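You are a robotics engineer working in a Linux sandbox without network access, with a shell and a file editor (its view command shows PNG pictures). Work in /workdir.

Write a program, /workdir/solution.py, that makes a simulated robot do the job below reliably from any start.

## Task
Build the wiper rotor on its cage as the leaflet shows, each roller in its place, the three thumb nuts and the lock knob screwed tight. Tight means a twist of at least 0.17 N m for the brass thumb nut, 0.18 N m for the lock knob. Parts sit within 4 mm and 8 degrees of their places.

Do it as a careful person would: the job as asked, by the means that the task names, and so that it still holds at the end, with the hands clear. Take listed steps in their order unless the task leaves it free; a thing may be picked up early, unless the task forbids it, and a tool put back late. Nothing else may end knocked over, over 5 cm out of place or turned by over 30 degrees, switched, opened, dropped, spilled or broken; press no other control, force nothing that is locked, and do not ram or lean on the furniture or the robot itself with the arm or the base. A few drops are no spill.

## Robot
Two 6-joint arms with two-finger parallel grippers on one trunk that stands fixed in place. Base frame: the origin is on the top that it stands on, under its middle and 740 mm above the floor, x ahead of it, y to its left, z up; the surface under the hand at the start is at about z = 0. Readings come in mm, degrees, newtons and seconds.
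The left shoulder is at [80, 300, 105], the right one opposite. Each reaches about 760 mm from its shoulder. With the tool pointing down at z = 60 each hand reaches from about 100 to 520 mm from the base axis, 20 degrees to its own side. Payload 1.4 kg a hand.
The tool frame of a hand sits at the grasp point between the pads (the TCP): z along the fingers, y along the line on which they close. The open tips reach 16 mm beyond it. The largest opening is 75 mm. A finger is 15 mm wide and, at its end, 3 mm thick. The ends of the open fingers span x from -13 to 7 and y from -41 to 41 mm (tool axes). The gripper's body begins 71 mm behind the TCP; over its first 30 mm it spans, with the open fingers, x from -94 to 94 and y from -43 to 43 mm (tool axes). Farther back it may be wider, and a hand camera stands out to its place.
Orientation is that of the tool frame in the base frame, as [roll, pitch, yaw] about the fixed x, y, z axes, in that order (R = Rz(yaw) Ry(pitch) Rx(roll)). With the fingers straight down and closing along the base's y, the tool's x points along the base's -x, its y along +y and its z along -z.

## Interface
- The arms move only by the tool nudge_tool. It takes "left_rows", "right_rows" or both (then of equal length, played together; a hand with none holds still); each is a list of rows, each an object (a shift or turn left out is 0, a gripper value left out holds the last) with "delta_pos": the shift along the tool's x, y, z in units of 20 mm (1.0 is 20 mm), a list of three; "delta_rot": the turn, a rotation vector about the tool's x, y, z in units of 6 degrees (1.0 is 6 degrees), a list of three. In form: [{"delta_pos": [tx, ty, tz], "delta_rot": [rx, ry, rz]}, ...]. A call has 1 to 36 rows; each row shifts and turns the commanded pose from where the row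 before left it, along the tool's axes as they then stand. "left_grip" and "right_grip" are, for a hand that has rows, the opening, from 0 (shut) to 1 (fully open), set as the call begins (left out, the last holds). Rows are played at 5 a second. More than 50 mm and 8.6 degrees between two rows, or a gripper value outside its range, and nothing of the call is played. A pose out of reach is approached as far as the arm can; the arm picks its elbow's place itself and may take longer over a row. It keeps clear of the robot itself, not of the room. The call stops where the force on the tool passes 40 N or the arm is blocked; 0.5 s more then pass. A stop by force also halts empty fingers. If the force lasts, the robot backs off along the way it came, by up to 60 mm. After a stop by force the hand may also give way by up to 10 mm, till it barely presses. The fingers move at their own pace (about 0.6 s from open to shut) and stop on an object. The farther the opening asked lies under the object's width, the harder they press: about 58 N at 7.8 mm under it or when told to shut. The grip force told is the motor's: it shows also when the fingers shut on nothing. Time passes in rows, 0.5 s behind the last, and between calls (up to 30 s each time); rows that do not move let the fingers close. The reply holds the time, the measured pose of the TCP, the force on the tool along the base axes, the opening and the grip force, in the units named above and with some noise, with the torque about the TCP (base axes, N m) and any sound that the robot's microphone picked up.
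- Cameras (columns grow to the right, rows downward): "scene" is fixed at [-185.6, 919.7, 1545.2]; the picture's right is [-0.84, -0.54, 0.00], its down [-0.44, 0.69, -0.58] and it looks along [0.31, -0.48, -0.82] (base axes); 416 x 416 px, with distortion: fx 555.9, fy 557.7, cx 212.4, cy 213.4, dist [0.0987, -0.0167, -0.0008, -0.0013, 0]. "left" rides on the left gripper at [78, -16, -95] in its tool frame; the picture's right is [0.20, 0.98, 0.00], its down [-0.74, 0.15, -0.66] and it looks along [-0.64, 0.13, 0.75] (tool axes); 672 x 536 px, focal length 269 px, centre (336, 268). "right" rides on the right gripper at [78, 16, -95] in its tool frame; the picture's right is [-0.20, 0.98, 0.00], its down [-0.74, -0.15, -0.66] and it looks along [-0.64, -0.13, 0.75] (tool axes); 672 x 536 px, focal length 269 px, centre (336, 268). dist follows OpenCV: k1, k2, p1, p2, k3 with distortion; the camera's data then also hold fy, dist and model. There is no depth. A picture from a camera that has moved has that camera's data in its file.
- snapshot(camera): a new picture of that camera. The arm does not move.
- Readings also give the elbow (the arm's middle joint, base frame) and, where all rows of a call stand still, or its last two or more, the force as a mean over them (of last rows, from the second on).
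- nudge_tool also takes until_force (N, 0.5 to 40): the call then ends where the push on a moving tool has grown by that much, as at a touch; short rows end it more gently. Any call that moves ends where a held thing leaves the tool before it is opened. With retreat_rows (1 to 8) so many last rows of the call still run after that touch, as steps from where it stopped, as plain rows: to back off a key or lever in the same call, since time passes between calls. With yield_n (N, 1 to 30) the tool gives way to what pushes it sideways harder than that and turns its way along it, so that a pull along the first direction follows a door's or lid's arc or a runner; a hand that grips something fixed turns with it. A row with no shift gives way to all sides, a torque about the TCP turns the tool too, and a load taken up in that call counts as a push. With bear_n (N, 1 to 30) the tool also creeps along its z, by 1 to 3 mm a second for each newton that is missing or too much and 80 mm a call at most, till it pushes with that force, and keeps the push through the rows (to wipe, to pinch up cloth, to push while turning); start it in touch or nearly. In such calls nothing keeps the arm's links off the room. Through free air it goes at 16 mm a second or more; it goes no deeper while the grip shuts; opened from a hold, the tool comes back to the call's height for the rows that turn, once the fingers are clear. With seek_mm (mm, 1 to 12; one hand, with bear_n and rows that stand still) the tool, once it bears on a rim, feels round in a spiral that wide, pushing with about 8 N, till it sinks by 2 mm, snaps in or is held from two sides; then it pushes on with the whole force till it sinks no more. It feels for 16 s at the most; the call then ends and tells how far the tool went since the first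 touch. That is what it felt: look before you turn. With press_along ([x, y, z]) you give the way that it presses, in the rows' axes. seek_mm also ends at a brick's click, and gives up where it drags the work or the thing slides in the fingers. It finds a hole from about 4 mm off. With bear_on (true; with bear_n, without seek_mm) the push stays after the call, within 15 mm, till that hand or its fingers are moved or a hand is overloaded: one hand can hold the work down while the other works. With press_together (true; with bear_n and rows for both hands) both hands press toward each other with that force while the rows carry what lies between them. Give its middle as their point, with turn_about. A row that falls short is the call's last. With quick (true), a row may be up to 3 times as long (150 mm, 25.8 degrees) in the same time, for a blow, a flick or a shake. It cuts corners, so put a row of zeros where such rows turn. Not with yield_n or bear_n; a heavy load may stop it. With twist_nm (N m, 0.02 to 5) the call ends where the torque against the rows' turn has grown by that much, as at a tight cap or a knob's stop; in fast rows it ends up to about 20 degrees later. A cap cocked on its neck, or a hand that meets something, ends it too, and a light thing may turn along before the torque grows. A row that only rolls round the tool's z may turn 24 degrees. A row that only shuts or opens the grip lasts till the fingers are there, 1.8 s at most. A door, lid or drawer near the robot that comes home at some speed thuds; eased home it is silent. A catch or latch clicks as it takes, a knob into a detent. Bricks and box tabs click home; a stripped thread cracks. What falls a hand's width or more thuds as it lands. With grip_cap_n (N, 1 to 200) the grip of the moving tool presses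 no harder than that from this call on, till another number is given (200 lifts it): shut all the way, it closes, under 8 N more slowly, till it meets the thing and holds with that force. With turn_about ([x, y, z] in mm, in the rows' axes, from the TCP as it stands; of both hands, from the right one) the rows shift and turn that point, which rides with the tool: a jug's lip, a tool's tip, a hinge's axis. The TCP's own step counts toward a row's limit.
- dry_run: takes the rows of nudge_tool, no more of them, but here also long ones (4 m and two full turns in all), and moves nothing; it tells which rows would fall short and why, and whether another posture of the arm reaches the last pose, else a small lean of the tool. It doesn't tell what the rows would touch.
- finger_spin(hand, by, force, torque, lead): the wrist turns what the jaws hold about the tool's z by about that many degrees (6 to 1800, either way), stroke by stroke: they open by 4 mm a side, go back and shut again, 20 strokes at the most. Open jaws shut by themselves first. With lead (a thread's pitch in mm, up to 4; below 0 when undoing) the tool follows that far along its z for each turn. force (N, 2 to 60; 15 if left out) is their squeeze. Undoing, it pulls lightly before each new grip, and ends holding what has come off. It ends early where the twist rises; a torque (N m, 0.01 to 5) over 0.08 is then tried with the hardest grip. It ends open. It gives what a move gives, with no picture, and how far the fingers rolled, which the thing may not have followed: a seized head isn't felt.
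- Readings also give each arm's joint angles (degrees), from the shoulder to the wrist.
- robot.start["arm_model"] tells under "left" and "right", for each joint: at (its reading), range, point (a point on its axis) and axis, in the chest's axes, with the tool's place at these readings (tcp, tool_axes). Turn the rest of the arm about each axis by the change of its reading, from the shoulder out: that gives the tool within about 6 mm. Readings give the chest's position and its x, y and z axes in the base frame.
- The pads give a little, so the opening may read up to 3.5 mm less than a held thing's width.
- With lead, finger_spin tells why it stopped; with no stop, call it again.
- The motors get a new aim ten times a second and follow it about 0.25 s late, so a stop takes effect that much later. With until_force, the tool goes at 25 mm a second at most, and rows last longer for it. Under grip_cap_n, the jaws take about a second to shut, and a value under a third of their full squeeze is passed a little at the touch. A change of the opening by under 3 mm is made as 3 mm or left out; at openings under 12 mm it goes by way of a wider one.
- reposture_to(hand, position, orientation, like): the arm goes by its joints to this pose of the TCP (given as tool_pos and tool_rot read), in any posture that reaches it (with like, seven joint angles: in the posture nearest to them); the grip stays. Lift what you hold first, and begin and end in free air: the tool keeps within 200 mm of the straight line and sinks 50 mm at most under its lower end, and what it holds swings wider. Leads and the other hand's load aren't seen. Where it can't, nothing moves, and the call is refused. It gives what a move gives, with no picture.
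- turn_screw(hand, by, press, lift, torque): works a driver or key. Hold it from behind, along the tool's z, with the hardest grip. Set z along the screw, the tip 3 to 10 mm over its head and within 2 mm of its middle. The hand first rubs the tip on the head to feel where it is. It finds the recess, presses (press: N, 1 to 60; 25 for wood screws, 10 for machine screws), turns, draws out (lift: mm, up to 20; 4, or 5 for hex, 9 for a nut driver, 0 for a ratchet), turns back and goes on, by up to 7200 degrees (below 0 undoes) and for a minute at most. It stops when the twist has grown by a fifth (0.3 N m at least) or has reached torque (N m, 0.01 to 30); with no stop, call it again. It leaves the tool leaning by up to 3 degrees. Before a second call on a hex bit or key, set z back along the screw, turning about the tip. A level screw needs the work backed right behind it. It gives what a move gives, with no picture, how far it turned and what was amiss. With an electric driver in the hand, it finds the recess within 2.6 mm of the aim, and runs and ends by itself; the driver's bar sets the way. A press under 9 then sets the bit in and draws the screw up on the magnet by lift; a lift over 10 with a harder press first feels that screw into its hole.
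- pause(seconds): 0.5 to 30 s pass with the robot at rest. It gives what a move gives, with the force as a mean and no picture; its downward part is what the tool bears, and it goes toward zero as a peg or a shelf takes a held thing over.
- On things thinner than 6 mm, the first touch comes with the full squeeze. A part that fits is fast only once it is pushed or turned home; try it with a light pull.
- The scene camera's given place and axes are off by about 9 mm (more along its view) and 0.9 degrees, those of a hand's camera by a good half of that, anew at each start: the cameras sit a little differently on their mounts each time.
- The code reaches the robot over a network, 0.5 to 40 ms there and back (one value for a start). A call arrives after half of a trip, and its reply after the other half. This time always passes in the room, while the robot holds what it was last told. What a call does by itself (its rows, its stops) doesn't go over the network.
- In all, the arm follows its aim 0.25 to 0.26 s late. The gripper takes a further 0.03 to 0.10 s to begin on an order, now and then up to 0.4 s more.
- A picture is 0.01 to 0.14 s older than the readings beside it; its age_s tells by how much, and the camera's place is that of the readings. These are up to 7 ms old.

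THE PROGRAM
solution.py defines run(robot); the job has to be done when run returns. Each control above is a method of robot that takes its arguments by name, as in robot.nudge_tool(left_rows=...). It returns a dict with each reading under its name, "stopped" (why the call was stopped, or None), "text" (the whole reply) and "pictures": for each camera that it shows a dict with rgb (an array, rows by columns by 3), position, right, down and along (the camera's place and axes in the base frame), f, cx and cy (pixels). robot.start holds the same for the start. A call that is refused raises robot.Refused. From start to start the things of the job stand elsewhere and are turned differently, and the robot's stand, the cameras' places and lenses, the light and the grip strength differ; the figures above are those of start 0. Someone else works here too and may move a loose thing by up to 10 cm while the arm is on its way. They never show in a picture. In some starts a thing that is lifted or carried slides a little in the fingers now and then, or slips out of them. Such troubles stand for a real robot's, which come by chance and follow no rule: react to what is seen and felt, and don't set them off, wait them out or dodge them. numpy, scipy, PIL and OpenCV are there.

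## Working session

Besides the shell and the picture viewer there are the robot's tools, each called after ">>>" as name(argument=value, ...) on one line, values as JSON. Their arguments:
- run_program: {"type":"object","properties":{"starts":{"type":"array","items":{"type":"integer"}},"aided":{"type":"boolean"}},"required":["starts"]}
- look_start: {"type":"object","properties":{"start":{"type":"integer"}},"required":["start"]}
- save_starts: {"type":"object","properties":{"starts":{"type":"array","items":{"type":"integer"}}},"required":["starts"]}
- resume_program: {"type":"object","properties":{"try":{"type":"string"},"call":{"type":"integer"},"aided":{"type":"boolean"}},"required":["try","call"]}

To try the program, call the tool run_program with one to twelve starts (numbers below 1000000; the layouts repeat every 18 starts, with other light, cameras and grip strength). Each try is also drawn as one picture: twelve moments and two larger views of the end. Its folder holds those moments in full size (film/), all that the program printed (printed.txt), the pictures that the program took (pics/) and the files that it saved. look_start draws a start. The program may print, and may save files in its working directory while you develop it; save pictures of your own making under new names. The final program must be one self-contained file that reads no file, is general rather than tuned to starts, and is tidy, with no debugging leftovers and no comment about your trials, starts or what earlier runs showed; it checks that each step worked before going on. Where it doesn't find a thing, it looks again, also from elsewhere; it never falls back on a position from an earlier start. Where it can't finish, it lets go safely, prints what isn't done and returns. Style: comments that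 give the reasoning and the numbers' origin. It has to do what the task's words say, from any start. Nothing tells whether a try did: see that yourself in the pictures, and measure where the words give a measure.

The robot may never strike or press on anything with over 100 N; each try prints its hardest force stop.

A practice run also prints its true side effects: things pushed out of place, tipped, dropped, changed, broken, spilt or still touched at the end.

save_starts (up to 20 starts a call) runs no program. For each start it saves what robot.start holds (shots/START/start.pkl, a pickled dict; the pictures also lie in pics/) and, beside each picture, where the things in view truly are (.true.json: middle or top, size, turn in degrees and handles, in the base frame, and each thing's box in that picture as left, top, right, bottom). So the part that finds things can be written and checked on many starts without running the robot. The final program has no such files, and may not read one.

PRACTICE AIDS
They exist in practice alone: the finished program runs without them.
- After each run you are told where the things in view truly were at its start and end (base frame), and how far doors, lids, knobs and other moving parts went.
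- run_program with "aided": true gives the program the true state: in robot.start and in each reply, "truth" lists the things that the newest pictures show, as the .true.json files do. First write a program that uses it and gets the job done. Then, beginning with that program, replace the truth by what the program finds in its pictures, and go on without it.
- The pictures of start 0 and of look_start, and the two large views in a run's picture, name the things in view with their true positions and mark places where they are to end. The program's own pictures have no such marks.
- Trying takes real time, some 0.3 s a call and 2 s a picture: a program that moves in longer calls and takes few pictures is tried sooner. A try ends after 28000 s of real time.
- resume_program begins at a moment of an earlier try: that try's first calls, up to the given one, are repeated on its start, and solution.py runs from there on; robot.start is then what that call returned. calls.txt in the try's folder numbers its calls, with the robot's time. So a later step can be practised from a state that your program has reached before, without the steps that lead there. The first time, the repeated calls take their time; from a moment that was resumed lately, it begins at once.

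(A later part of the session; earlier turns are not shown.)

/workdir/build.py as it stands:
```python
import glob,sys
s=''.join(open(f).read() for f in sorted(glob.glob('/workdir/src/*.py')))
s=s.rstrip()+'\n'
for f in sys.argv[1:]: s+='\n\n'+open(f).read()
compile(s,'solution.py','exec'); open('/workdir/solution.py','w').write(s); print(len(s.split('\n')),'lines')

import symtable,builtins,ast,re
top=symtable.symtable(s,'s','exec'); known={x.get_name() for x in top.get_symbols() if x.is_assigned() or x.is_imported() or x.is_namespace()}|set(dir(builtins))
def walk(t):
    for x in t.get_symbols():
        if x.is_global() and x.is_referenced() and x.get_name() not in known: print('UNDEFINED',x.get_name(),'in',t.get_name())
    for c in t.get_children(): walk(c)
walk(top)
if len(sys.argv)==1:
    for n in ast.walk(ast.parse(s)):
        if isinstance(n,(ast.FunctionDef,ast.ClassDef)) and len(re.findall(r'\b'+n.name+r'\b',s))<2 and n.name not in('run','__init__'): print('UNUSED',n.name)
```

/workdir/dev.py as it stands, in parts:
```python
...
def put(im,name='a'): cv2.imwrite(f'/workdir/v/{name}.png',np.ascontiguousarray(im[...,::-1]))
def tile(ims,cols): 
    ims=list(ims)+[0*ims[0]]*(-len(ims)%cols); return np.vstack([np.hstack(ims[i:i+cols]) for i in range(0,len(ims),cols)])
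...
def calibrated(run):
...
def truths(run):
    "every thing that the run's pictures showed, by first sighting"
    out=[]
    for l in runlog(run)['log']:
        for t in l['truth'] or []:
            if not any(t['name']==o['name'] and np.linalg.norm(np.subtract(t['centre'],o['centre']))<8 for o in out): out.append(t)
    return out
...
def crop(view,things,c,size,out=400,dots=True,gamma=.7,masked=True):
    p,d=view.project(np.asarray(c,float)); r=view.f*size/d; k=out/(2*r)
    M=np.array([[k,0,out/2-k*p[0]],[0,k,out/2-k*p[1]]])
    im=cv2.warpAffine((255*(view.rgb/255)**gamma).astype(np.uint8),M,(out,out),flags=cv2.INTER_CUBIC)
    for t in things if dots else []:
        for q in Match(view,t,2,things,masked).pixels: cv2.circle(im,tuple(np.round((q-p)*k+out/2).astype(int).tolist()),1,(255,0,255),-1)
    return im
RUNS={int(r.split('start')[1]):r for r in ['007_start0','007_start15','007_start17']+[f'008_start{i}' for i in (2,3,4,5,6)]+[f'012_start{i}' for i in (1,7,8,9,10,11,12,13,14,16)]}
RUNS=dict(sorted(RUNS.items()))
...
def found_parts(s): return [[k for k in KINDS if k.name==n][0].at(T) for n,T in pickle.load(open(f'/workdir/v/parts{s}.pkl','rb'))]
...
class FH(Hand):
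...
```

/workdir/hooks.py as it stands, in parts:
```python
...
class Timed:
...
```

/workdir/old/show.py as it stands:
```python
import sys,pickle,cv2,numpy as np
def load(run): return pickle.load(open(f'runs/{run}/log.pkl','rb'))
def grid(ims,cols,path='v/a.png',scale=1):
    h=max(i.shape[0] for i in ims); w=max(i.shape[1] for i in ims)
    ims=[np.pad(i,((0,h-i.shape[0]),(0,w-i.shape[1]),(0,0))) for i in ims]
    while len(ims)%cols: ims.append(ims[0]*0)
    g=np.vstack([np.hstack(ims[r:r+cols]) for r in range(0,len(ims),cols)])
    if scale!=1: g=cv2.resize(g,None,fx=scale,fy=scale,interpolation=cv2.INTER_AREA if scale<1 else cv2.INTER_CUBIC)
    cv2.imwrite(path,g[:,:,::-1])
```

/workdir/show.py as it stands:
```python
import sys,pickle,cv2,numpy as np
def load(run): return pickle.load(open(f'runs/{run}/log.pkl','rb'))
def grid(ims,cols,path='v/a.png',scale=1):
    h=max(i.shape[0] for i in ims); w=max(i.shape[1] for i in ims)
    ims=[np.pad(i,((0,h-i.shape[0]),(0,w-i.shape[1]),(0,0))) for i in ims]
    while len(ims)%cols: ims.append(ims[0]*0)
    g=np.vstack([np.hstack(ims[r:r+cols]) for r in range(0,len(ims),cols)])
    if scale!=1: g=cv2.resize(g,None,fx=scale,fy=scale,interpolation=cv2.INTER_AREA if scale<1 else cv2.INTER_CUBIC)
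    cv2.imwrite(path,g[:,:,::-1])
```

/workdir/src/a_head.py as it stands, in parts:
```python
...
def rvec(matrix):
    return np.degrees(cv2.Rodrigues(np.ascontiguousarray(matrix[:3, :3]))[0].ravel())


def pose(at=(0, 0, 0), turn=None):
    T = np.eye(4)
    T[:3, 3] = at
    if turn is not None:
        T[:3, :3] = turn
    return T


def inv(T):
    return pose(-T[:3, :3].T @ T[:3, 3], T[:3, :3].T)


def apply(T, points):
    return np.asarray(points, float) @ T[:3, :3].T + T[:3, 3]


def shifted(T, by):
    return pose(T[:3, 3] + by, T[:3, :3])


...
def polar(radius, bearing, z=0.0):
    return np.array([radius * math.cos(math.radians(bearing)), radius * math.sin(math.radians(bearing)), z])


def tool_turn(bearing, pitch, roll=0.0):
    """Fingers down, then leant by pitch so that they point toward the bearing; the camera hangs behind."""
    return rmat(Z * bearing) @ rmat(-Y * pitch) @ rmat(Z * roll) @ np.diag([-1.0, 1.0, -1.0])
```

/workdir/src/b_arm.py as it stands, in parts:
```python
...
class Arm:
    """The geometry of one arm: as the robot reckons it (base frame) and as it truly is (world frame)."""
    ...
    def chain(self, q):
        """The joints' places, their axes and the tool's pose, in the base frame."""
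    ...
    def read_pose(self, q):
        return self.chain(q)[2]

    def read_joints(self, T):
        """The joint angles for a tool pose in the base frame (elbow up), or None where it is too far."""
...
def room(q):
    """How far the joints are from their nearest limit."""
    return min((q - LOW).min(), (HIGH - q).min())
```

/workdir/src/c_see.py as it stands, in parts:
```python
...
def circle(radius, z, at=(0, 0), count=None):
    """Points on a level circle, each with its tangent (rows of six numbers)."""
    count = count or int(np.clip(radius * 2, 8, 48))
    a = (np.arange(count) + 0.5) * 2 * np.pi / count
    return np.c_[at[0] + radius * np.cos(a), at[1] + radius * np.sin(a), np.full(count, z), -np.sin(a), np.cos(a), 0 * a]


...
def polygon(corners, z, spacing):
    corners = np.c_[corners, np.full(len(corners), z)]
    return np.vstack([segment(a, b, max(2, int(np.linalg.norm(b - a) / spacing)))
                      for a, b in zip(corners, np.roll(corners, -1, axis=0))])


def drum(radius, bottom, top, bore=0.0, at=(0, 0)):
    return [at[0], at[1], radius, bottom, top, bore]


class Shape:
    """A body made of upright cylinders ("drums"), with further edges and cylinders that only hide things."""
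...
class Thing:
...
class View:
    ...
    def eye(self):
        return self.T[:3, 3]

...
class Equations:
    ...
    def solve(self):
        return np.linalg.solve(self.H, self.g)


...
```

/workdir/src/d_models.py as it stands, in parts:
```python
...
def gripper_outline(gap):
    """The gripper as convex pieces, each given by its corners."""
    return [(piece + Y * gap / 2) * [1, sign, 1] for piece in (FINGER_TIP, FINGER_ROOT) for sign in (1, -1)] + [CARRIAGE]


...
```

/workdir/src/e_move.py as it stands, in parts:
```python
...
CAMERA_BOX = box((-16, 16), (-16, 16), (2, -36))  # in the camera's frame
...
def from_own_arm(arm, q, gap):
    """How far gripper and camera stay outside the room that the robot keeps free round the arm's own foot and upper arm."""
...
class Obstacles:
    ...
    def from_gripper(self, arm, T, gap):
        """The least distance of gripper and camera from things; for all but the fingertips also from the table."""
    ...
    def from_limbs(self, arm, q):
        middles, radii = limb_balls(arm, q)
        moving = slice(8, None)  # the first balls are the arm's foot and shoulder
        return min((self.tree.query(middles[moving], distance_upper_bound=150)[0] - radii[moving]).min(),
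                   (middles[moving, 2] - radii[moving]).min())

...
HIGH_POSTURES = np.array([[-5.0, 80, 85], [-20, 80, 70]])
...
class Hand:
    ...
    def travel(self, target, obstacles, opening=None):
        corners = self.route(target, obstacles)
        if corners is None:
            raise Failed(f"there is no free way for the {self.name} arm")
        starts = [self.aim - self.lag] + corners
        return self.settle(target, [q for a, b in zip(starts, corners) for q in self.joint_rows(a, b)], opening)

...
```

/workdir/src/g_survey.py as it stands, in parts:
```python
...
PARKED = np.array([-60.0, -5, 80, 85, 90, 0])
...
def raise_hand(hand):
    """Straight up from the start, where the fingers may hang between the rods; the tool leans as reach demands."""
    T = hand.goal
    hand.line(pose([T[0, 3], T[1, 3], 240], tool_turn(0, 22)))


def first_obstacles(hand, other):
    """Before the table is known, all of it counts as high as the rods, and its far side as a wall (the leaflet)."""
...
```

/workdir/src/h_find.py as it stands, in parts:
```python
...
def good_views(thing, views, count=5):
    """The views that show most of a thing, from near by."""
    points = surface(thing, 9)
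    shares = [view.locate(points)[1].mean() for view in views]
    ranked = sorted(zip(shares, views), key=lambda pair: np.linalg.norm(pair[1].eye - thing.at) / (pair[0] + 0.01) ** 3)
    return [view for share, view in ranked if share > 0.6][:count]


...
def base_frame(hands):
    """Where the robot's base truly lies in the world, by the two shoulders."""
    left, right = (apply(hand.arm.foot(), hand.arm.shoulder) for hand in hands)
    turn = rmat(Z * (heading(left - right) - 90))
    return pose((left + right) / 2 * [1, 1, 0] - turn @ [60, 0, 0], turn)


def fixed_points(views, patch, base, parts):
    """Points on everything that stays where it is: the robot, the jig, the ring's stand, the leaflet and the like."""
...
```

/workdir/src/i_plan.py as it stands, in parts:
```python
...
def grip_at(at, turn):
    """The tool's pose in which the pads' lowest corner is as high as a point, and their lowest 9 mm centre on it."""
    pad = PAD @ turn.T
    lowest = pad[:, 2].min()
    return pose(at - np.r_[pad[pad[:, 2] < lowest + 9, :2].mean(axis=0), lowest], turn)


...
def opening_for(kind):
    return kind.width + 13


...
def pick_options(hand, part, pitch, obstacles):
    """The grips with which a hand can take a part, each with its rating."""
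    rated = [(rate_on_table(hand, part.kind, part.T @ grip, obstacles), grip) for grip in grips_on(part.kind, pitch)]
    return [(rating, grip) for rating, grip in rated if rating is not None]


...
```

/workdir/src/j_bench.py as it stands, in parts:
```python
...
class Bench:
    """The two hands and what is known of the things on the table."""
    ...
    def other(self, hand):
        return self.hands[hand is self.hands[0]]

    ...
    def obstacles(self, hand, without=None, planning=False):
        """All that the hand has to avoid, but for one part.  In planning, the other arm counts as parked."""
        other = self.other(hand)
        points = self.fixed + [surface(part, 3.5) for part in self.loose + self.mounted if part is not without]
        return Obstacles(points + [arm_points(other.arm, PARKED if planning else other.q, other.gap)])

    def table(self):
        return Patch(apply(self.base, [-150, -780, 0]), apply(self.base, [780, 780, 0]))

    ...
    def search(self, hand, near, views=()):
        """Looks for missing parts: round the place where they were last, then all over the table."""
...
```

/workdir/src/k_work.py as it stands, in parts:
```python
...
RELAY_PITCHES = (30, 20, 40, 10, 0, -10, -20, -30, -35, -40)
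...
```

View /workdir/v/a.png

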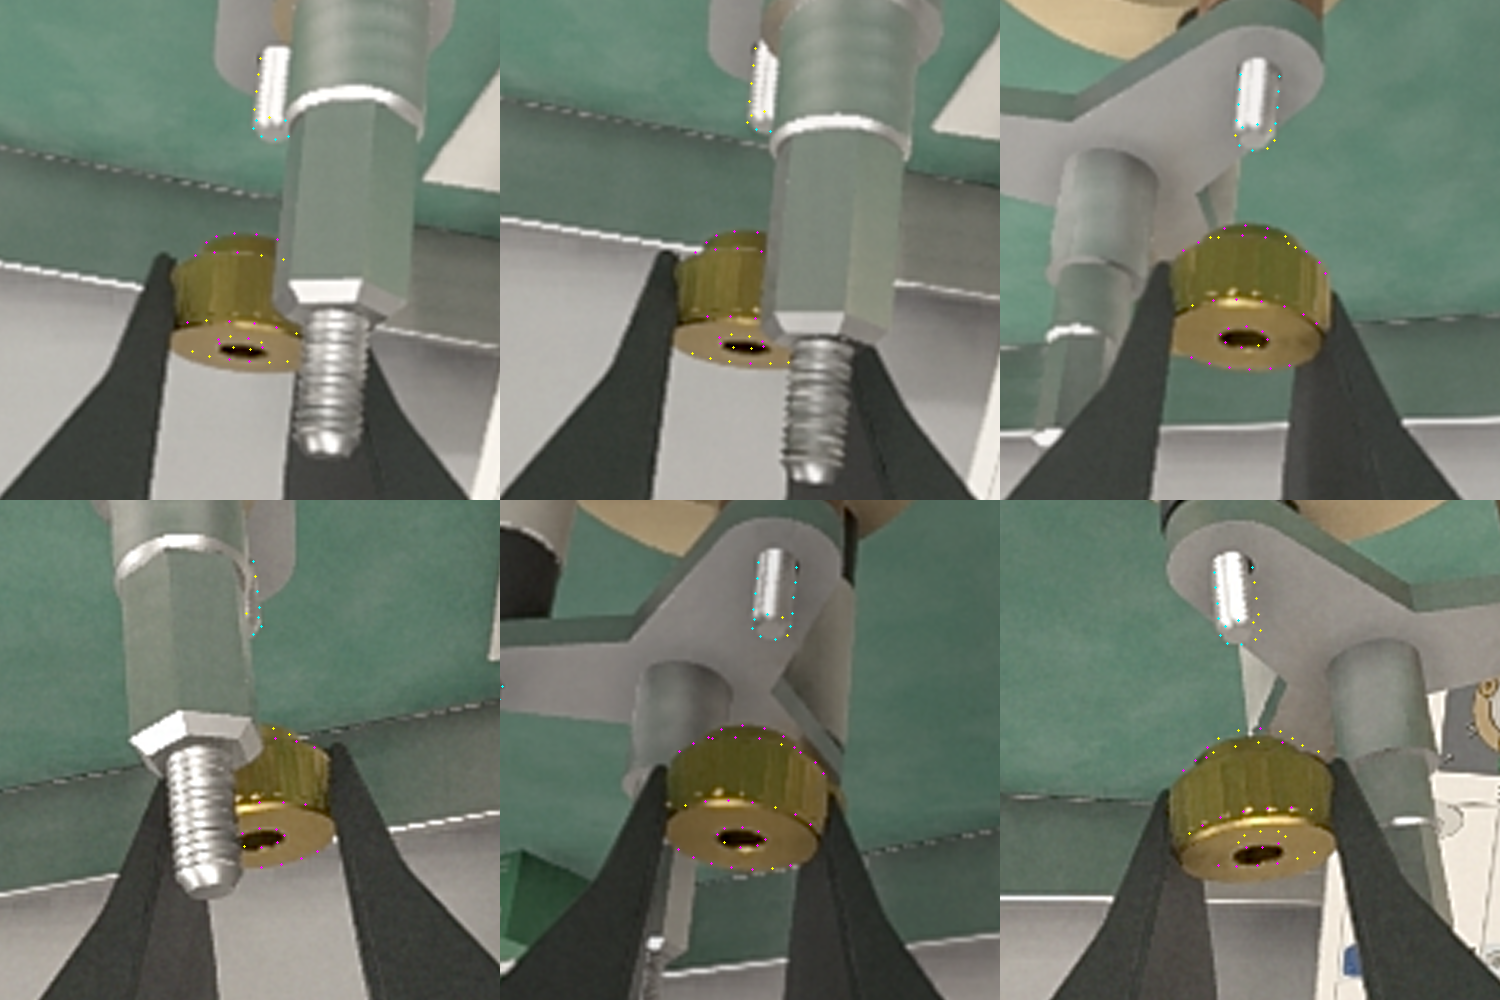

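```bash
cd /workdir && export OMP_NUM_THREADS=1 && cat >> dev.py <<'E'
def layout(s):
    "a bench with fake hands for a surveyed layout"
    f=f'/workdir/v/bench{s}.pkl'
    if not os.path.exists(f):
        A,V=calibrated(RUNS[s]); b=Bench.__new__(Bench); b.hands=[FH(h,A[h]) for h in ('left','right')]; b.base=base_frame(b.hands)
        fixed=fixed_points(V['left']+V['right'],b.table(),b.base,found_parts(s))
        pickle.dump(([(A[h].told_mount,A[h].errors,A[h].placement) for h in ('left','right')],fixed),open(f,'wb'))
    arms,fixed=pickle.load(open(f,'rb')); b=Bench.__new__(Bench); b.hands=[]
    for n,side,(m,e,p) in zip(('left','right'),(1,-1),arms):
        A=Arm(side,m); A.errors,A.placement=e,p; b.hands.append(FH(n,A))
    b.base=base_frame(b.hands); b.fixed=fixed; b.loose=found_parts(s); b.mounted=[]
    return b
E
cat > t1.py <<'E'
exec(open('dev.py').read())
for s in map(int,sys.argv[1:]):
    b=layout(s)
    for p in b.loose:
        obs=[b.obstacles(h,p,planning=True) for h in b.hands]
        if any(pick_options(h,p,pi,o) for pi in RELAY_PITCHES for h,o in zip(b.hands,obs)): continue
        line=f'{s} {p.kind.name} {apply(inv(b.base),p.at)[:2].round()} nn {min(np.linalg.norm((p.at-o.at)[:2])-o.kind.radius-p.kind.radius for o in b.loose if o is not p):.0f}'
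        for h,o in zip(b.hands,obs):
            best=(-99,)
            for pi in range(-45,51,5):
                for be in range(0,360,5):
                    T=p.T@grip_at(Z*p.kind.reach,tool_turn(be,pi)); q=h.arm.solve(T)
                    if q is None or h.arm.solve(shifted(T,Z*25)) is None: continue
                    g=opening_for(p.kind); c=(o.from_gripper(h.arm,T,g),o.from_limbs(h.arm,q),from_own_arm(h.arm,q,g))
                    if min(c)>best[0]: best=(min(c),pi,np.round(c),q.round())
            line+=f'\n      {h.name} {best[1:]}'
        print(line,flush=True)
E
(python3 t1.py 0 1 2 3 4 5 6 7 8 > v/o1.txt &  python3 t1.py 9 10 11 12 13 14 15 16 17 > v/o2.txt; wait); cat v/o1.txt v/o2.txt | sed 's/array//g'
```

```text
0 thumb nut [ 135. -309.] nn 50
      left (50, ([ 2.,  9., 99.]), ([ 73.,  64.,  39.,  42.,  48., -45.]))
      right (-20, ([12., 67., -1.]), ([-38., -13., 148.,  60.,  83.,  22.]))
8 medium roller [ 15. 198.] nn 97
      left (-10, ([ 4., 47.,  4.]), ([135., -18., 145.,  62.,  96., -37.]))
      right (45, ([-1.,  7., 99.]), ([ 86.,  37.,  83.,  35.,  47., -55.]))
11 lock knob [ 100. -400.] nn 140
      left ()
      right (-5, ([ 0., 86.,  1.]), ([-46., -23., 148.,  57.,  91., -42.]))
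15 long roller [ 11. 447.] nn 229
      left (45, ([-0., 37., 50.]), ([-72., -15., 144.,  65., 133., 114.]))
      right ()
```

```bash
cd /workdir && export OMP_NUM_THREADS=1 && cat > t1.py <<'E'
exec(open('dev.py').read())
ims=[]
for s,name,at in ((0,'thumb nut',(135,-309)),(8,'medium roller',(15,198)),(11,'lock knob',(100,-400)),(15,'long roller',(11,447))):
    b=layout(s); A,V=calibrated(RUNS[s]); p=min(b.loose,key=lambda p:np.linalg.norm(apply(inv(b.base),p.at)[:2]-at))
    print(s,[t['centre'] for t in truths(RUNS[s]) if np.linalg.norm(np.subtract(t['centre'][:2],at))<40])
    vs=good_views(p,V['left']+V['right'],2)
    plate=Thing('x',Shape(edges=[polygon([(24,y*198),(96,y*198),(96,y*402),(24,y*402)],z,5) for y in (1,-1) for z in (0,20)],fillers=[drum(1,0,1)]),b.base)
    ims+=[crop(v,[plate],p.at,110,480,masked=False) for v in (vs*2)[:2]]
put(tile(ims,4))
E
python3 t1.py
```

```text
0 []
8 [[9.0, 200.0, 16.0]]
11 [[108.0, -398.0, 8.0]]
15 [[31.0, 447.0, 21.0]]
```

View /workdir/v/a.png

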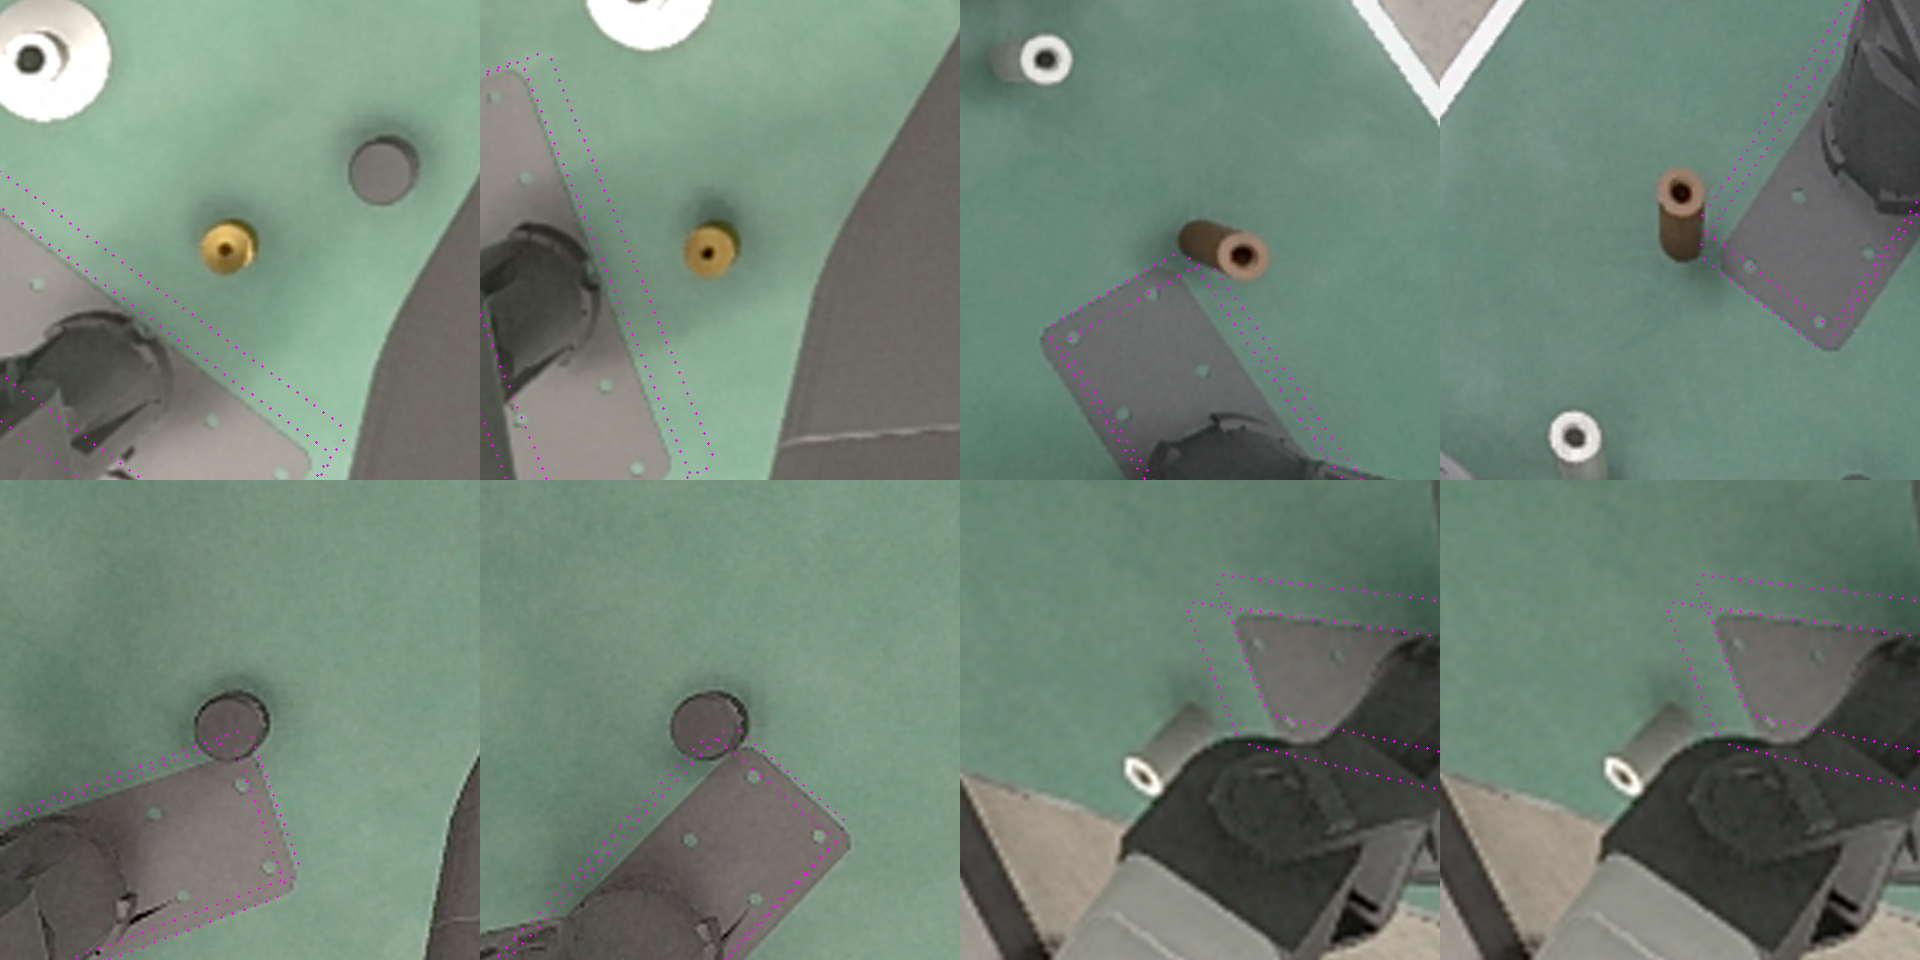

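```bash
cd /workdir && cat > exp.py <<'E'
def run(robot):
    robot=Timed(robot); b=Bench(robot); out=[]
    for hand in b.hands: raise_hand(hand)
    for hand in b.hands: hand.travel(PARKED, first_obstacles(hand, b.other(hand)),33)
    rng=np.random.default_rng(int(robot.start['left_tool_pos'][2]*10)); t0=time.time()
    while time.time()-t0<240:
        hand=b.hands[rng.integers(2)]; A=hand.arm; which=rng.integers(5)//2
        c=[A.shoulder*[1,1,0],A.shoulder*[1,-1,0],np.zeros(3)][which]
        T=pose(c+polar(rng.uniform(70,190),rng.uniform(-130,130),rng.uniform(0,45)),tool_turn(rng.uniform(0,360),rng.uniform(-40,50)))
        q=A.read_joints(T); up=A.read_joints(shifted(T,Z*60))
        if q is None or up is None or min(room(q),room(up))<2 or q[2]<32: continue
        high=up.copy(); high[1:4]=HIGH_POSTURES[0]; way=np.vstack([np.linspace(hand.aim,high,14),np.linspace(high,up,14)[1:],np.linspace(up,q,5)[1:]])
        P=[A.read_pose(x) for x in way]; steps=[inv(a)@c for a,c in zip(P,P[1:])]
        rows=[{"delta_pos":(s[:3,3]/20).tolist(),"delta_rot":(rvec(s)/6).tolist()} for s in steps]
        try: r=robot.dry_run(**{hand.name+'_rows':rows})
        except robot.Refused as e: print(e); continue
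        out.append((hand.name,which,way,r['text'],hand.gap,b.other(hand).q))
    pickle.dump((out,[h.arm.told_mount for h in b.hands]),open('dry.pkl','wb')); print(len(out),list(r)); print('-'*2400)
E
python3 build.py hooks.py exp.py
```

```text
1875 lines
UNDEFINED TORQUES in screw
UNDEFINED STROKE_ in screw
UNDEFINED STATE in restore
```

>>> run_program(starts=[2,3], aided=true)

```text
start 2: the program ran to its end; ended at 24 s after 506 calls; force stops 0; side effects: none; picture: runs/020_start2/film.png
truly, at the start (base frame, mm): short roller middle [466.0, -90.0, 11.0], turned 110.0 degrees; medium roller middle [195.0, -12.0, 16.0], turned -38.0 degrees; short roller middle [68.0, 52.0, 11.0], turned -79.0 degrees; long roller middle [115.0, 103.0, 21.0], turned 25.0 degrees; medium roller middle [184.0, -199.0, 16.0], turned -127.0 degrees; guide ring middle [338.0, -382.0, 11.0], turned -61.0 degrees; medium roller middle [250.0, 58.0, 16.0], turned 137.0 degrees; long roller middle [436.0, 106.0, 21.0], turned 114.0 degrees; medium roller middle [480.0, 76.0, 16.0], turned 177.0 degrees; short roller middle [248.0, -122.0, 11.0], turned 169.0 degrees; long roller middle [366.0, -34.0, 21.0], turned 5.0 degrees; drive spider middle [461.0, -539.0, 37.0], turned -122.0 degrees; spreader disc middle [346.0, -514.0, 7.0], turned -89.0 degrees; hex coupling middle [190.0, -412.0, 10.0], turned -7.0 degrees; brass thumb nut middle [505.0, -31.0, 7.0], turned -170.0 degrees; brass thumb nut middle [90.0, -133.0, 7.0], turned -171.0 degrees
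truly, at the end (base frame, mm): long roller middle [263.0, 151.0, 21.0], turned -126.0 degrees; short roller middle [466.0, -90.0, 11.0], turned 110.0 degrees; medium roller middle [195.0, -12.0, 16.0], turned -38.0 degrees; short roller middle [68.0, 52.0, 11.0], turned -79.0 degrees; medium roller middle [184.0, -199.0, 16.0], turned -127.0 degrees; guide ring middle [338.0, -382.0, 11.0], turned -61.0 degrees; medium roller middle [250.0, 58.0, 16.0], turned 137.0 degrees; long roller middle [436.0, 106.0, 21.0], turned 114.0 degrees; medium roller middle [480.0, 76.0, 16.0], turned 177.0 degrees; short roller middle [248.0, -122.0, 11.0], turned 169.0 degrees; long roller middle [366.0, -34.0, 21.0], turned 5.0 degrees; drive spider middle [461.0, -539.0, 37.0], turned -122.0 degrees; spreader disc middle [346.0, -514.0, 7.0], turned -89.0 degrees; hex coupling middle [190.0, -412.0, 10.0], turned -7.0 degrees; brass thumb nut middle [505.0, -31.0, 7.0], turned -170.0 degrees; brass thumb nut middle [90.0, -133.0, 7.0], turned -171.0 degrees
502 ['stopped', 'text', 'left hand would fall short', 'truth', 'pictures']
-----------------------------------------------------------------------------------------------------------------------------------------------------------------------------------------------------------------------------------------------------------------------------------------------------------------------------------------------------------------------------------------------------------------------------------------------------------------------------------------------------------------------------------------------------------------------------------------------------------------------------------------------------------------------------------------------------------------------------------------------------------------------------------------------------------------------------------------------------------------------------------------------------------------------------------------------------------------------------------------------------------------------------------------------------------------------------------------------------------------------------------------------------------------------------------------------------------------------------------------------------------------------------------------------------------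-------------------------------------------------------------------------------------------------------------------------------------------------------------------------------------------------------------------------------------------------------------------------------------------------------------------------------------------------------------------------------------------------------------------------------------------------------------------------------------------------------------------------------------------------------------------------------------------------------------------------------------------------------------------------------------------------------------------------------------------------------------------------------------------------------------------------------------------------------------------------------------------------------------------------------------------------------------------------------------------------------------------------------------------------------------------------------------------------------------------------------------------------------------------------------------

start 3: the program ran to its end; ended at 21 s after 508 calls; force stops 0; side effects: none; picture: runs/020_start3/film.png
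truly, at the start (base frame, mm): long roller middle [118.0, 10.0, 21.0], turned 92.0 degrees; short roller middle [359.0, 286.0, 11.0], turned -85.0 degrees; medium roller middle [419.0, 186.0, 16.0], turned 69.0 degrees; short roller middle [554.0, 83.0, 11.0], turned 92.0 degrees; long roller middle [135.0, 96.0, 21.0], turned -59.0 degrees; guide ring middle [426.0, -135.0, 14.0], turned -69.0 degrees; medium roller middle [446.0, 358.0, 16.0], turned -98.0 degrees; long roller middle [424.0, 226.0, 21.0], turned -177.0 degrees; short roller middle [212.0, 266.0, 11.0], turned 134.0 degrees; medium roller middle [251.0, 148.0, 16.0], turned -62.0 degrees; short roller middle [230.0, 212.0, 11.0], turned 73.0 degrees; long roller middle [343.0, 135.0, 21.0], turned -77.0 degrees; drive spider middle [582.0, -176.0, 37.0], turned 42.0 degrees; spreader disc middle [208.0, -123.0, 7.0], turned -81.0 degrees; hex coupling middle [281.0, -90.0, 10.0], turned -96.0 degrees; brass thumb nut middle [261.0, -283.0, 7.0], turned 164.0 degrees
truly, at the end (base frame, mm): long roller middle [118.0, 10.0, 21.0], turned 92.0 degrees; short roller middle [359.0, 286.0, 11.0], turned -85.0 degrees; medium roller middle [419.0, 186.0, 16.0], turned 69.0 degrees; short roller middle [554.0, 83.0, 11.0], turned 92.0 degrees; long roller middle [135.0, 96.0, 21.0], turned -59.0 degrees; medium roller middle [226.0, 442.0, 16.0], turned 34.0 degrees; guide ring middle [426.0, -135.0, 14.0], turned -69.0 degrees; medium roller middle [446.0, 358.0, 16.0], turned -98.0 degrees; long roller middle [424.0, 226.0, 21.0], turned -177.0 degrees; short roller middle [212.0, 266.0, 11.0], turned 134.0 degrees; medium roller middle [251.0, 148.0, 16.0], turned -62.0 degrees; short roller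 middle [230.0, 212.0, 11.0], turned 73.0 degrees; long roller middle [343.0, 135.0, 21.0], turned -77.0 degrees; drive spider middle [582.0, -176.0, 37.0], turned 42.0 degrees; spreader disc middle [208.0, -123.0, 7.0], turned -81.0 degrees; hex coupling middle [281.0, -90.0, 10.0], turned -96.0 degrees
504 ['stopped', 'text', 'every row is in reach', 'truth', 'pictures']
--------------------------------------------------------------------------------------------------------------------------------------------------------------------------------------------------------------------------------------------------------------------------------------------------------------------------------------------------------------------------------------------------------------------------------------------------------------------------------------------------------------------------------------------------------------------------------------------------------------------------------------------------------------------------------------------------------------------------------------------------------------------------------------------------------------------------------------------------------------------------------------------------------------------------------------------------------------------------------------------------------------------------------------------------------------------------------------------------------------------------------------------------------------------------------------------------------------------------------------------------------------------------------------------------------------------------------------------------------------------------------------------------------------------------------------------------------------------------------------------------------------------------------------------------------------------------------------------------------------------------------------------------------------------------------------------------------------------------------------------------------------------------------------------------------------------------------------------------------------------------------------------------------------------------------------------------------------------------------------------------------------------------------------------------------------------------------------------------------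----------------------------------------------------------------------------------------------------------------------------------------------------------------------------------------------------------------------------------------------------------------------------------------------------------------------------------------------------------------------------------------
```

```bash
cd /workdir && cat > t1.py <<'E'
exec(open('dev.py').read())
from collections import Counter
D=[]
for s in (2,3):
    o,m=pickle.load(open(f'runs/020_start{s}/dry.pkl','rb')); D+=[x+(m[x[0]=='right'],) for x in o]
print(Counter((d[1],re.sub(r'[\d.]+','#',(re.findall(r'\(row \d+: ([^;]*)',d[3])+['ok'])[0])) for d in D))
for d in [d for d in D if 'short' in d[3]][:40:8]: print(d[1],d[3][:420])
E
python3 t1.py
```

```text
Counter({(np.int64(0), "the arm would meet the robot's body"): 362, (np.int64(0), 'ok'): 283, (np.int64(2), "the arm would meet the robot's body"): 162, (np.int64(2), 'ok'): 106, (np.int64(1), "the arm would meet the robot's body"): 40, (np.int64(1), 'ok'): 36, (np.int64(1), 'the arm would meet the other arm'): 17})
0 left hand would fall short: row 24, 25, 26, 27, 28, 29, 30 (row 24: the arm would meet the robot's body; short by 16.0 mm and 0.0 degrees; no clear posture reaches the last pose from here)
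1 left hand would fall short: row 16, 17, 18, 19, 20, 21, 22, 23, 24, 25, 26, 27, 28, 29, 30 (row 16: the arm would meet the robot's body; short by 11.0 mm and 0.0 degrees; no clear posture reaches the last pose from here)
0 left hand would fall short: row 28, 29, 30 (row 28: the arm would meet the robot's body; short by 7.0 mm and 0.0 degrees; no clear posture reaches the last pose from here; it does with the tool turned by [7.0, 13.0, -1.0] degrees about the base axes)
2 left hand would fall short: row 17, 18, 19, 20, 21, 22, 23, 24, 25, 26, 27, 28, 29, 30 (row 17: the arm would meet the robot's body; short by 9.0 mm and 1.0 degrees; another posture of the arm reaches the last pose)
0 left hand would fall short: row 26, 27, 28, 29, 30 (row 26: the arm would meet the robot's body; short by 18.0 mm and 1.0 degrees; no clear posture reaches the last pose from here; it does with the tool turned by [-23.0, 18.0, -7.0] degrees about the base axes)
```

```bash
cd /workdir && export OMP_NUM_THREADS=1 && cat > t1.py <<'E'
exec(open('dev.py').read())
D=[]
for s in (2,3):
    o,m=pickle.load(open(f'runs/020_start{s}/dry.pkl','rb')); D+=[x+(m[x[0]=='right'],) for x in o]
def seg(p,a,b):
    t=np.clip((p-a)@(b-a)/((b-a)@(b-a)),0,1); return np.linalg.norm(p-a-t[:,None]*(b-a),axis=1).min()
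def dense(c): return ((c[:,None]+c[None])/2).reshape(-1,3)
def feats(A,q,gap):
    pl,ax,T=A.chain(q); O=Arm(-A.side,np.eye(4)).chain(PARKED)[0]; G=gripper_outline(gap)
    g=dict(tip=apply(T,np.vstack(G[:2])),root=apply(T,np.vstack([dense(G[2]),dense(G[3])])),car=apply(T,dense(G[4])),cam=apply(T,dense(apply(A.told_mount,CAMERA_BOX))),
           motor=np.linspace(pl[4],apply(T,[-44,0,-110]),4),wrist=np.linspace(pl[3],pl[4],4),fore=np.linspace(pl[2],pl[3],12))
    f={}
    for n,p in g.items():
        for k,(a,b) in dict(foot=(pl[0]*[1,1,0],pl[0]),foot60=(pl[0]*[1,1,0],pl[0]-45*Z),upper=(pl[1],pl[2]),ofoot=(O[0]*[1,1,0],O[0]),oupper=(O[1],O[2]),pole=(Z*0,Z*700),base=(Z*0,Z*20)).items():
            if not (k=='upper' and n in('fore','wrist')): f[n,k]=seg(p,a,b)
        for zz in (0,20):
            d=np.maximum(np.maximum([24,200,-50]-np.c_[p[:,0],abs(p[:,1]),p[:,2]],np.c_[p[:,0],abs(p[:,1]),p[:,2]]-[96,400,zz]),0); f[n,'plate%d'%zz]=np.linalg.norm(d,axis=1).min()
    return f
free,bad=[],[]
for name,which,way,text,gap,oq,m in D:
    A=Arm(1 if name=='left' else -1,m); r=re.search(r'row (\d+): [^;]*; short by ([\d.]+)',text); k=int(r.group(1)) if r else len(way)
    free+=[feats(A,way[i],gap) for i in (k-1,k-2)]
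    if r: bad.append((feats(A,way[k],gap),float(r.group(2)),which))
pickle.dump((free,bad),open('v/dry.pkl','wb'))
keys=list(free[0]); F=np.array([[f[k] for k in keys] for f in free]); B=np.array([[f[0][k] for k in keys] for f in bad]); t=np.sort(F,0)[2]; left=np.ones(len(B),bool)
print(len(F),len(B))
for it in range(14):
    c=((B<t+2)&left[:,None]).sum(0)*(t>0.5); i=c.argmax()
    if not c[i]: break
    print(keys[i],np.sort(F[:,i])[[0,2,6,15]],c[i]); left&=~(B[:,i]<t[i]+2)
print('left',left.sum(),np.bincount([b[2] for b,l in zip(bad,left) if l]))
print({k:round(x) for k,x in zip(keys,t) if 'plate' in k[1] and k[0] in('tip','root','cam','car')})
E
python3 t1.py
```

```text
2012 581
('root', 'upper') [42.01 43.03 44.91 46.22] 121
('cam', 'upper') [21.59 23.79 25.3  29.12] 43
('cam', 'foot') [37.83 43.19 47.89 49.96] 17
('tip', 'pole') [0.71 3.14 4.5  7.58] 15
('wrist', 'oupper') [117.99 134.85 137.68 144.79] 12
('root', 'base') [54.07 58.48 63.41 66.88] 9
('cam', 'foot60') [61.72 64.08 66.38 68.68] 8
('car', 'pole') [0.08 1.34 2.03 3.85] 6
('wrist', 'foot') [122.19 131.32 133.36 138.95] 6
('motor', 'pole') [ 2.71  4.99  7.61 12.94] 5
('tip', 'base') [56.14 57.83 58.21 63.07] 4
('tip', 'foot') [59.39 60.25 63.73 67.61] 3
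('root', 'plate20') [ 9.17 12.44 15.61 21.96] 3
('cam', 'pole') [0.53 2.03 2.8  5.11] 3
left 326 [162  40 124]
{('tip', 'plate0'): 7, ('tip', 'plate20'): 4, ('root', 'plate0'): 26, ('root', 'plate20'): 12, ('car', 'plate0'): 39, ('car', 'plate20'): 23, ('cam', 'plate0'): 32, ('cam', 'plate20'): 16}
```

```bash
cd /workdir && export OMP_NUM_THREADS=1 && cat > t1.py <<'E'
exec(open('dev.py').read())
D=[]
for s in (2,3):
    o,m=pickle.load(open(f'runs/020_start{s}/dry.pkl','rb')); D+=[x+(m[x[0]=='right'],) for x in o]
from collections import Counter
print(Counter(int((re.findall(r'\(row (\d+)',d[3])+[0])[0]) for d in D).most_common())
def dense(c): return ((c[:,None]+c[None])/2).reshape(-1,3)
free=[];bad=[]
for name,which,way,text,gap,oq,m in D:
    A=Arm(1 if name=='left' else -1,m); r=re.search(r'row (\d+): [^;]*; short by ([\d.]+)',text); k=int(r.group(1)) if r else len(way)
    def pts(q):
        pl,ax,T=A.chain(q); G=gripper_outline(gap)
        return np.vstack([apply(T,np.unique(np.vstack([dense(g) for g in G[2:]]+G[:2]+[apply(m,CAMERA_BOX)]),axis=0)),np.linspace(pl[4],apply(T,[-44,0,-110]),4),np.linspace(pl[3],pl[4],4),np.linspace(pl[2],pl[3],12)])*[1,A.side,1]
    free+=[pts(way[i]) for i in range(max(0,k-4),k)]
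    if r: bad.append((pts(way[k]),k,which,way[k],A.read_pose(way[k])[:3,3]*[1,A.side,1],text[text.find('('):][:75]))
F=np.vstack(free); ims=[]
for z0,z1 in ((-20,20),(20,50),(50,90),(90,140),(140,200),(200,280),(280,380),(380,600)):
    im=np.full((450,250,3),255,np.uint8); P=F[(F[:,2]>z0)&(F[:,2]<=z1)]
    r=(225-P[:,1]/2).astype(int); c=(100+P[:,0]/2).astype(int); ok=(r>=0)&(r<450)&(c>=0)&(c<250); im[r[ok],c[ok]]=0
    for y in (75,225,375): cv2.circle(im,(130 if y!=225 else 100,y),2,(255,0,0),-1)
    ims.append(cv2.resize(im,None,fx=1,fy=1))
put(cv2.resize(tile(ims,8),None,fx=1,fy=1.))
for b in [b for b in bad if b[1]<20][:14]: print(b[1:5])
E
python3 t1.py | sed 's/array//g;s/np.int64//g'
```

```text
[(0, 425), (26, 111), (13, 63), (27, 56), (25, 55), (28, 53), (30, 42), (12, 35), (24, 28), (29, 27), (11, 20), (14, 17), (15, 15), (23, 13), (16, 9), (18, 9), (20, 7), (17, 6), (19, 6), (22, 4), (10, 3), (21, 2)]
(13, (2), ([116.53,  -5.  ,  80.  ,  85.  , 137.99,  71.37]), ([ 21.04,   7.76, 281.32]))
(16, (1), ([ 98.53,   7.53,  72.94,  79.65, 118.12,  53.11]), ([ 56.06, -45.35, 234.36]))
(15, (2), ([ 98.6 ,   0.61,  79.28,  82.79,  74.68, -80.45]), ([ 10.12, -15.8 , 234.15]))
(13, (2), ([109.95,  -5.  ,  80.  ,  85.  ,  86.42, -31.66]), ([-18.7 ,  46.13, 249.69]))
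(12, (0), ([111.09,  -5.04,  80.01,  84.98, 102.87,  67.12]), ([-45.17,  34.18, 253.3 ]))
(13, (2), ([116.15,  -5.  ,  80.  ,  85.  , 121.24,  61.03]), ([-15.05,  26.19, 260.16]))
(13, (2), ([101.31,  -5.  ,  80.  ,  85.  ,  90.55,  62.  ]), ([-31.65,  31.75, 256.15]))
(17, (2), ([ 91.15,  -6.11,  94.2 ,  79.6 , 110.38, 104.16]), ([ 71.93,   2.25, 198.77]))
(12, (0), ([113.37,  -5.06,  80.06,  84.96, 111.02, -83.09]), ([ 38.72,  -2.42, 286.88]))
(14, (1), ([ 90.37,  -1.24,  78.45,  83.93,  74.06, 107.82]), ([-28.04, -24.  , 275.54]))
(14, (0), ([105.68,  -4.83,  82.97,  84.22,  86.92,  15.96]), ([-29.81,  57.82, 236.17]))
(13, (2), ([90.92, -5.  , 80.  , 85.  , 98.56, 94.57]), ([ 36.49,  -4.86, 260.36]))
(13, (2), ([120.72,  -5.  ,  80.  ,  85.  ,  93.85,   7.32]), ([-67.66,  74.24, 248.63]))
(13, (0), ([111.94,  -5.  ,  80.  ,  85.  ,  99.46,  53.66]), ([-50.59,  45.9 , 251.29]))
```

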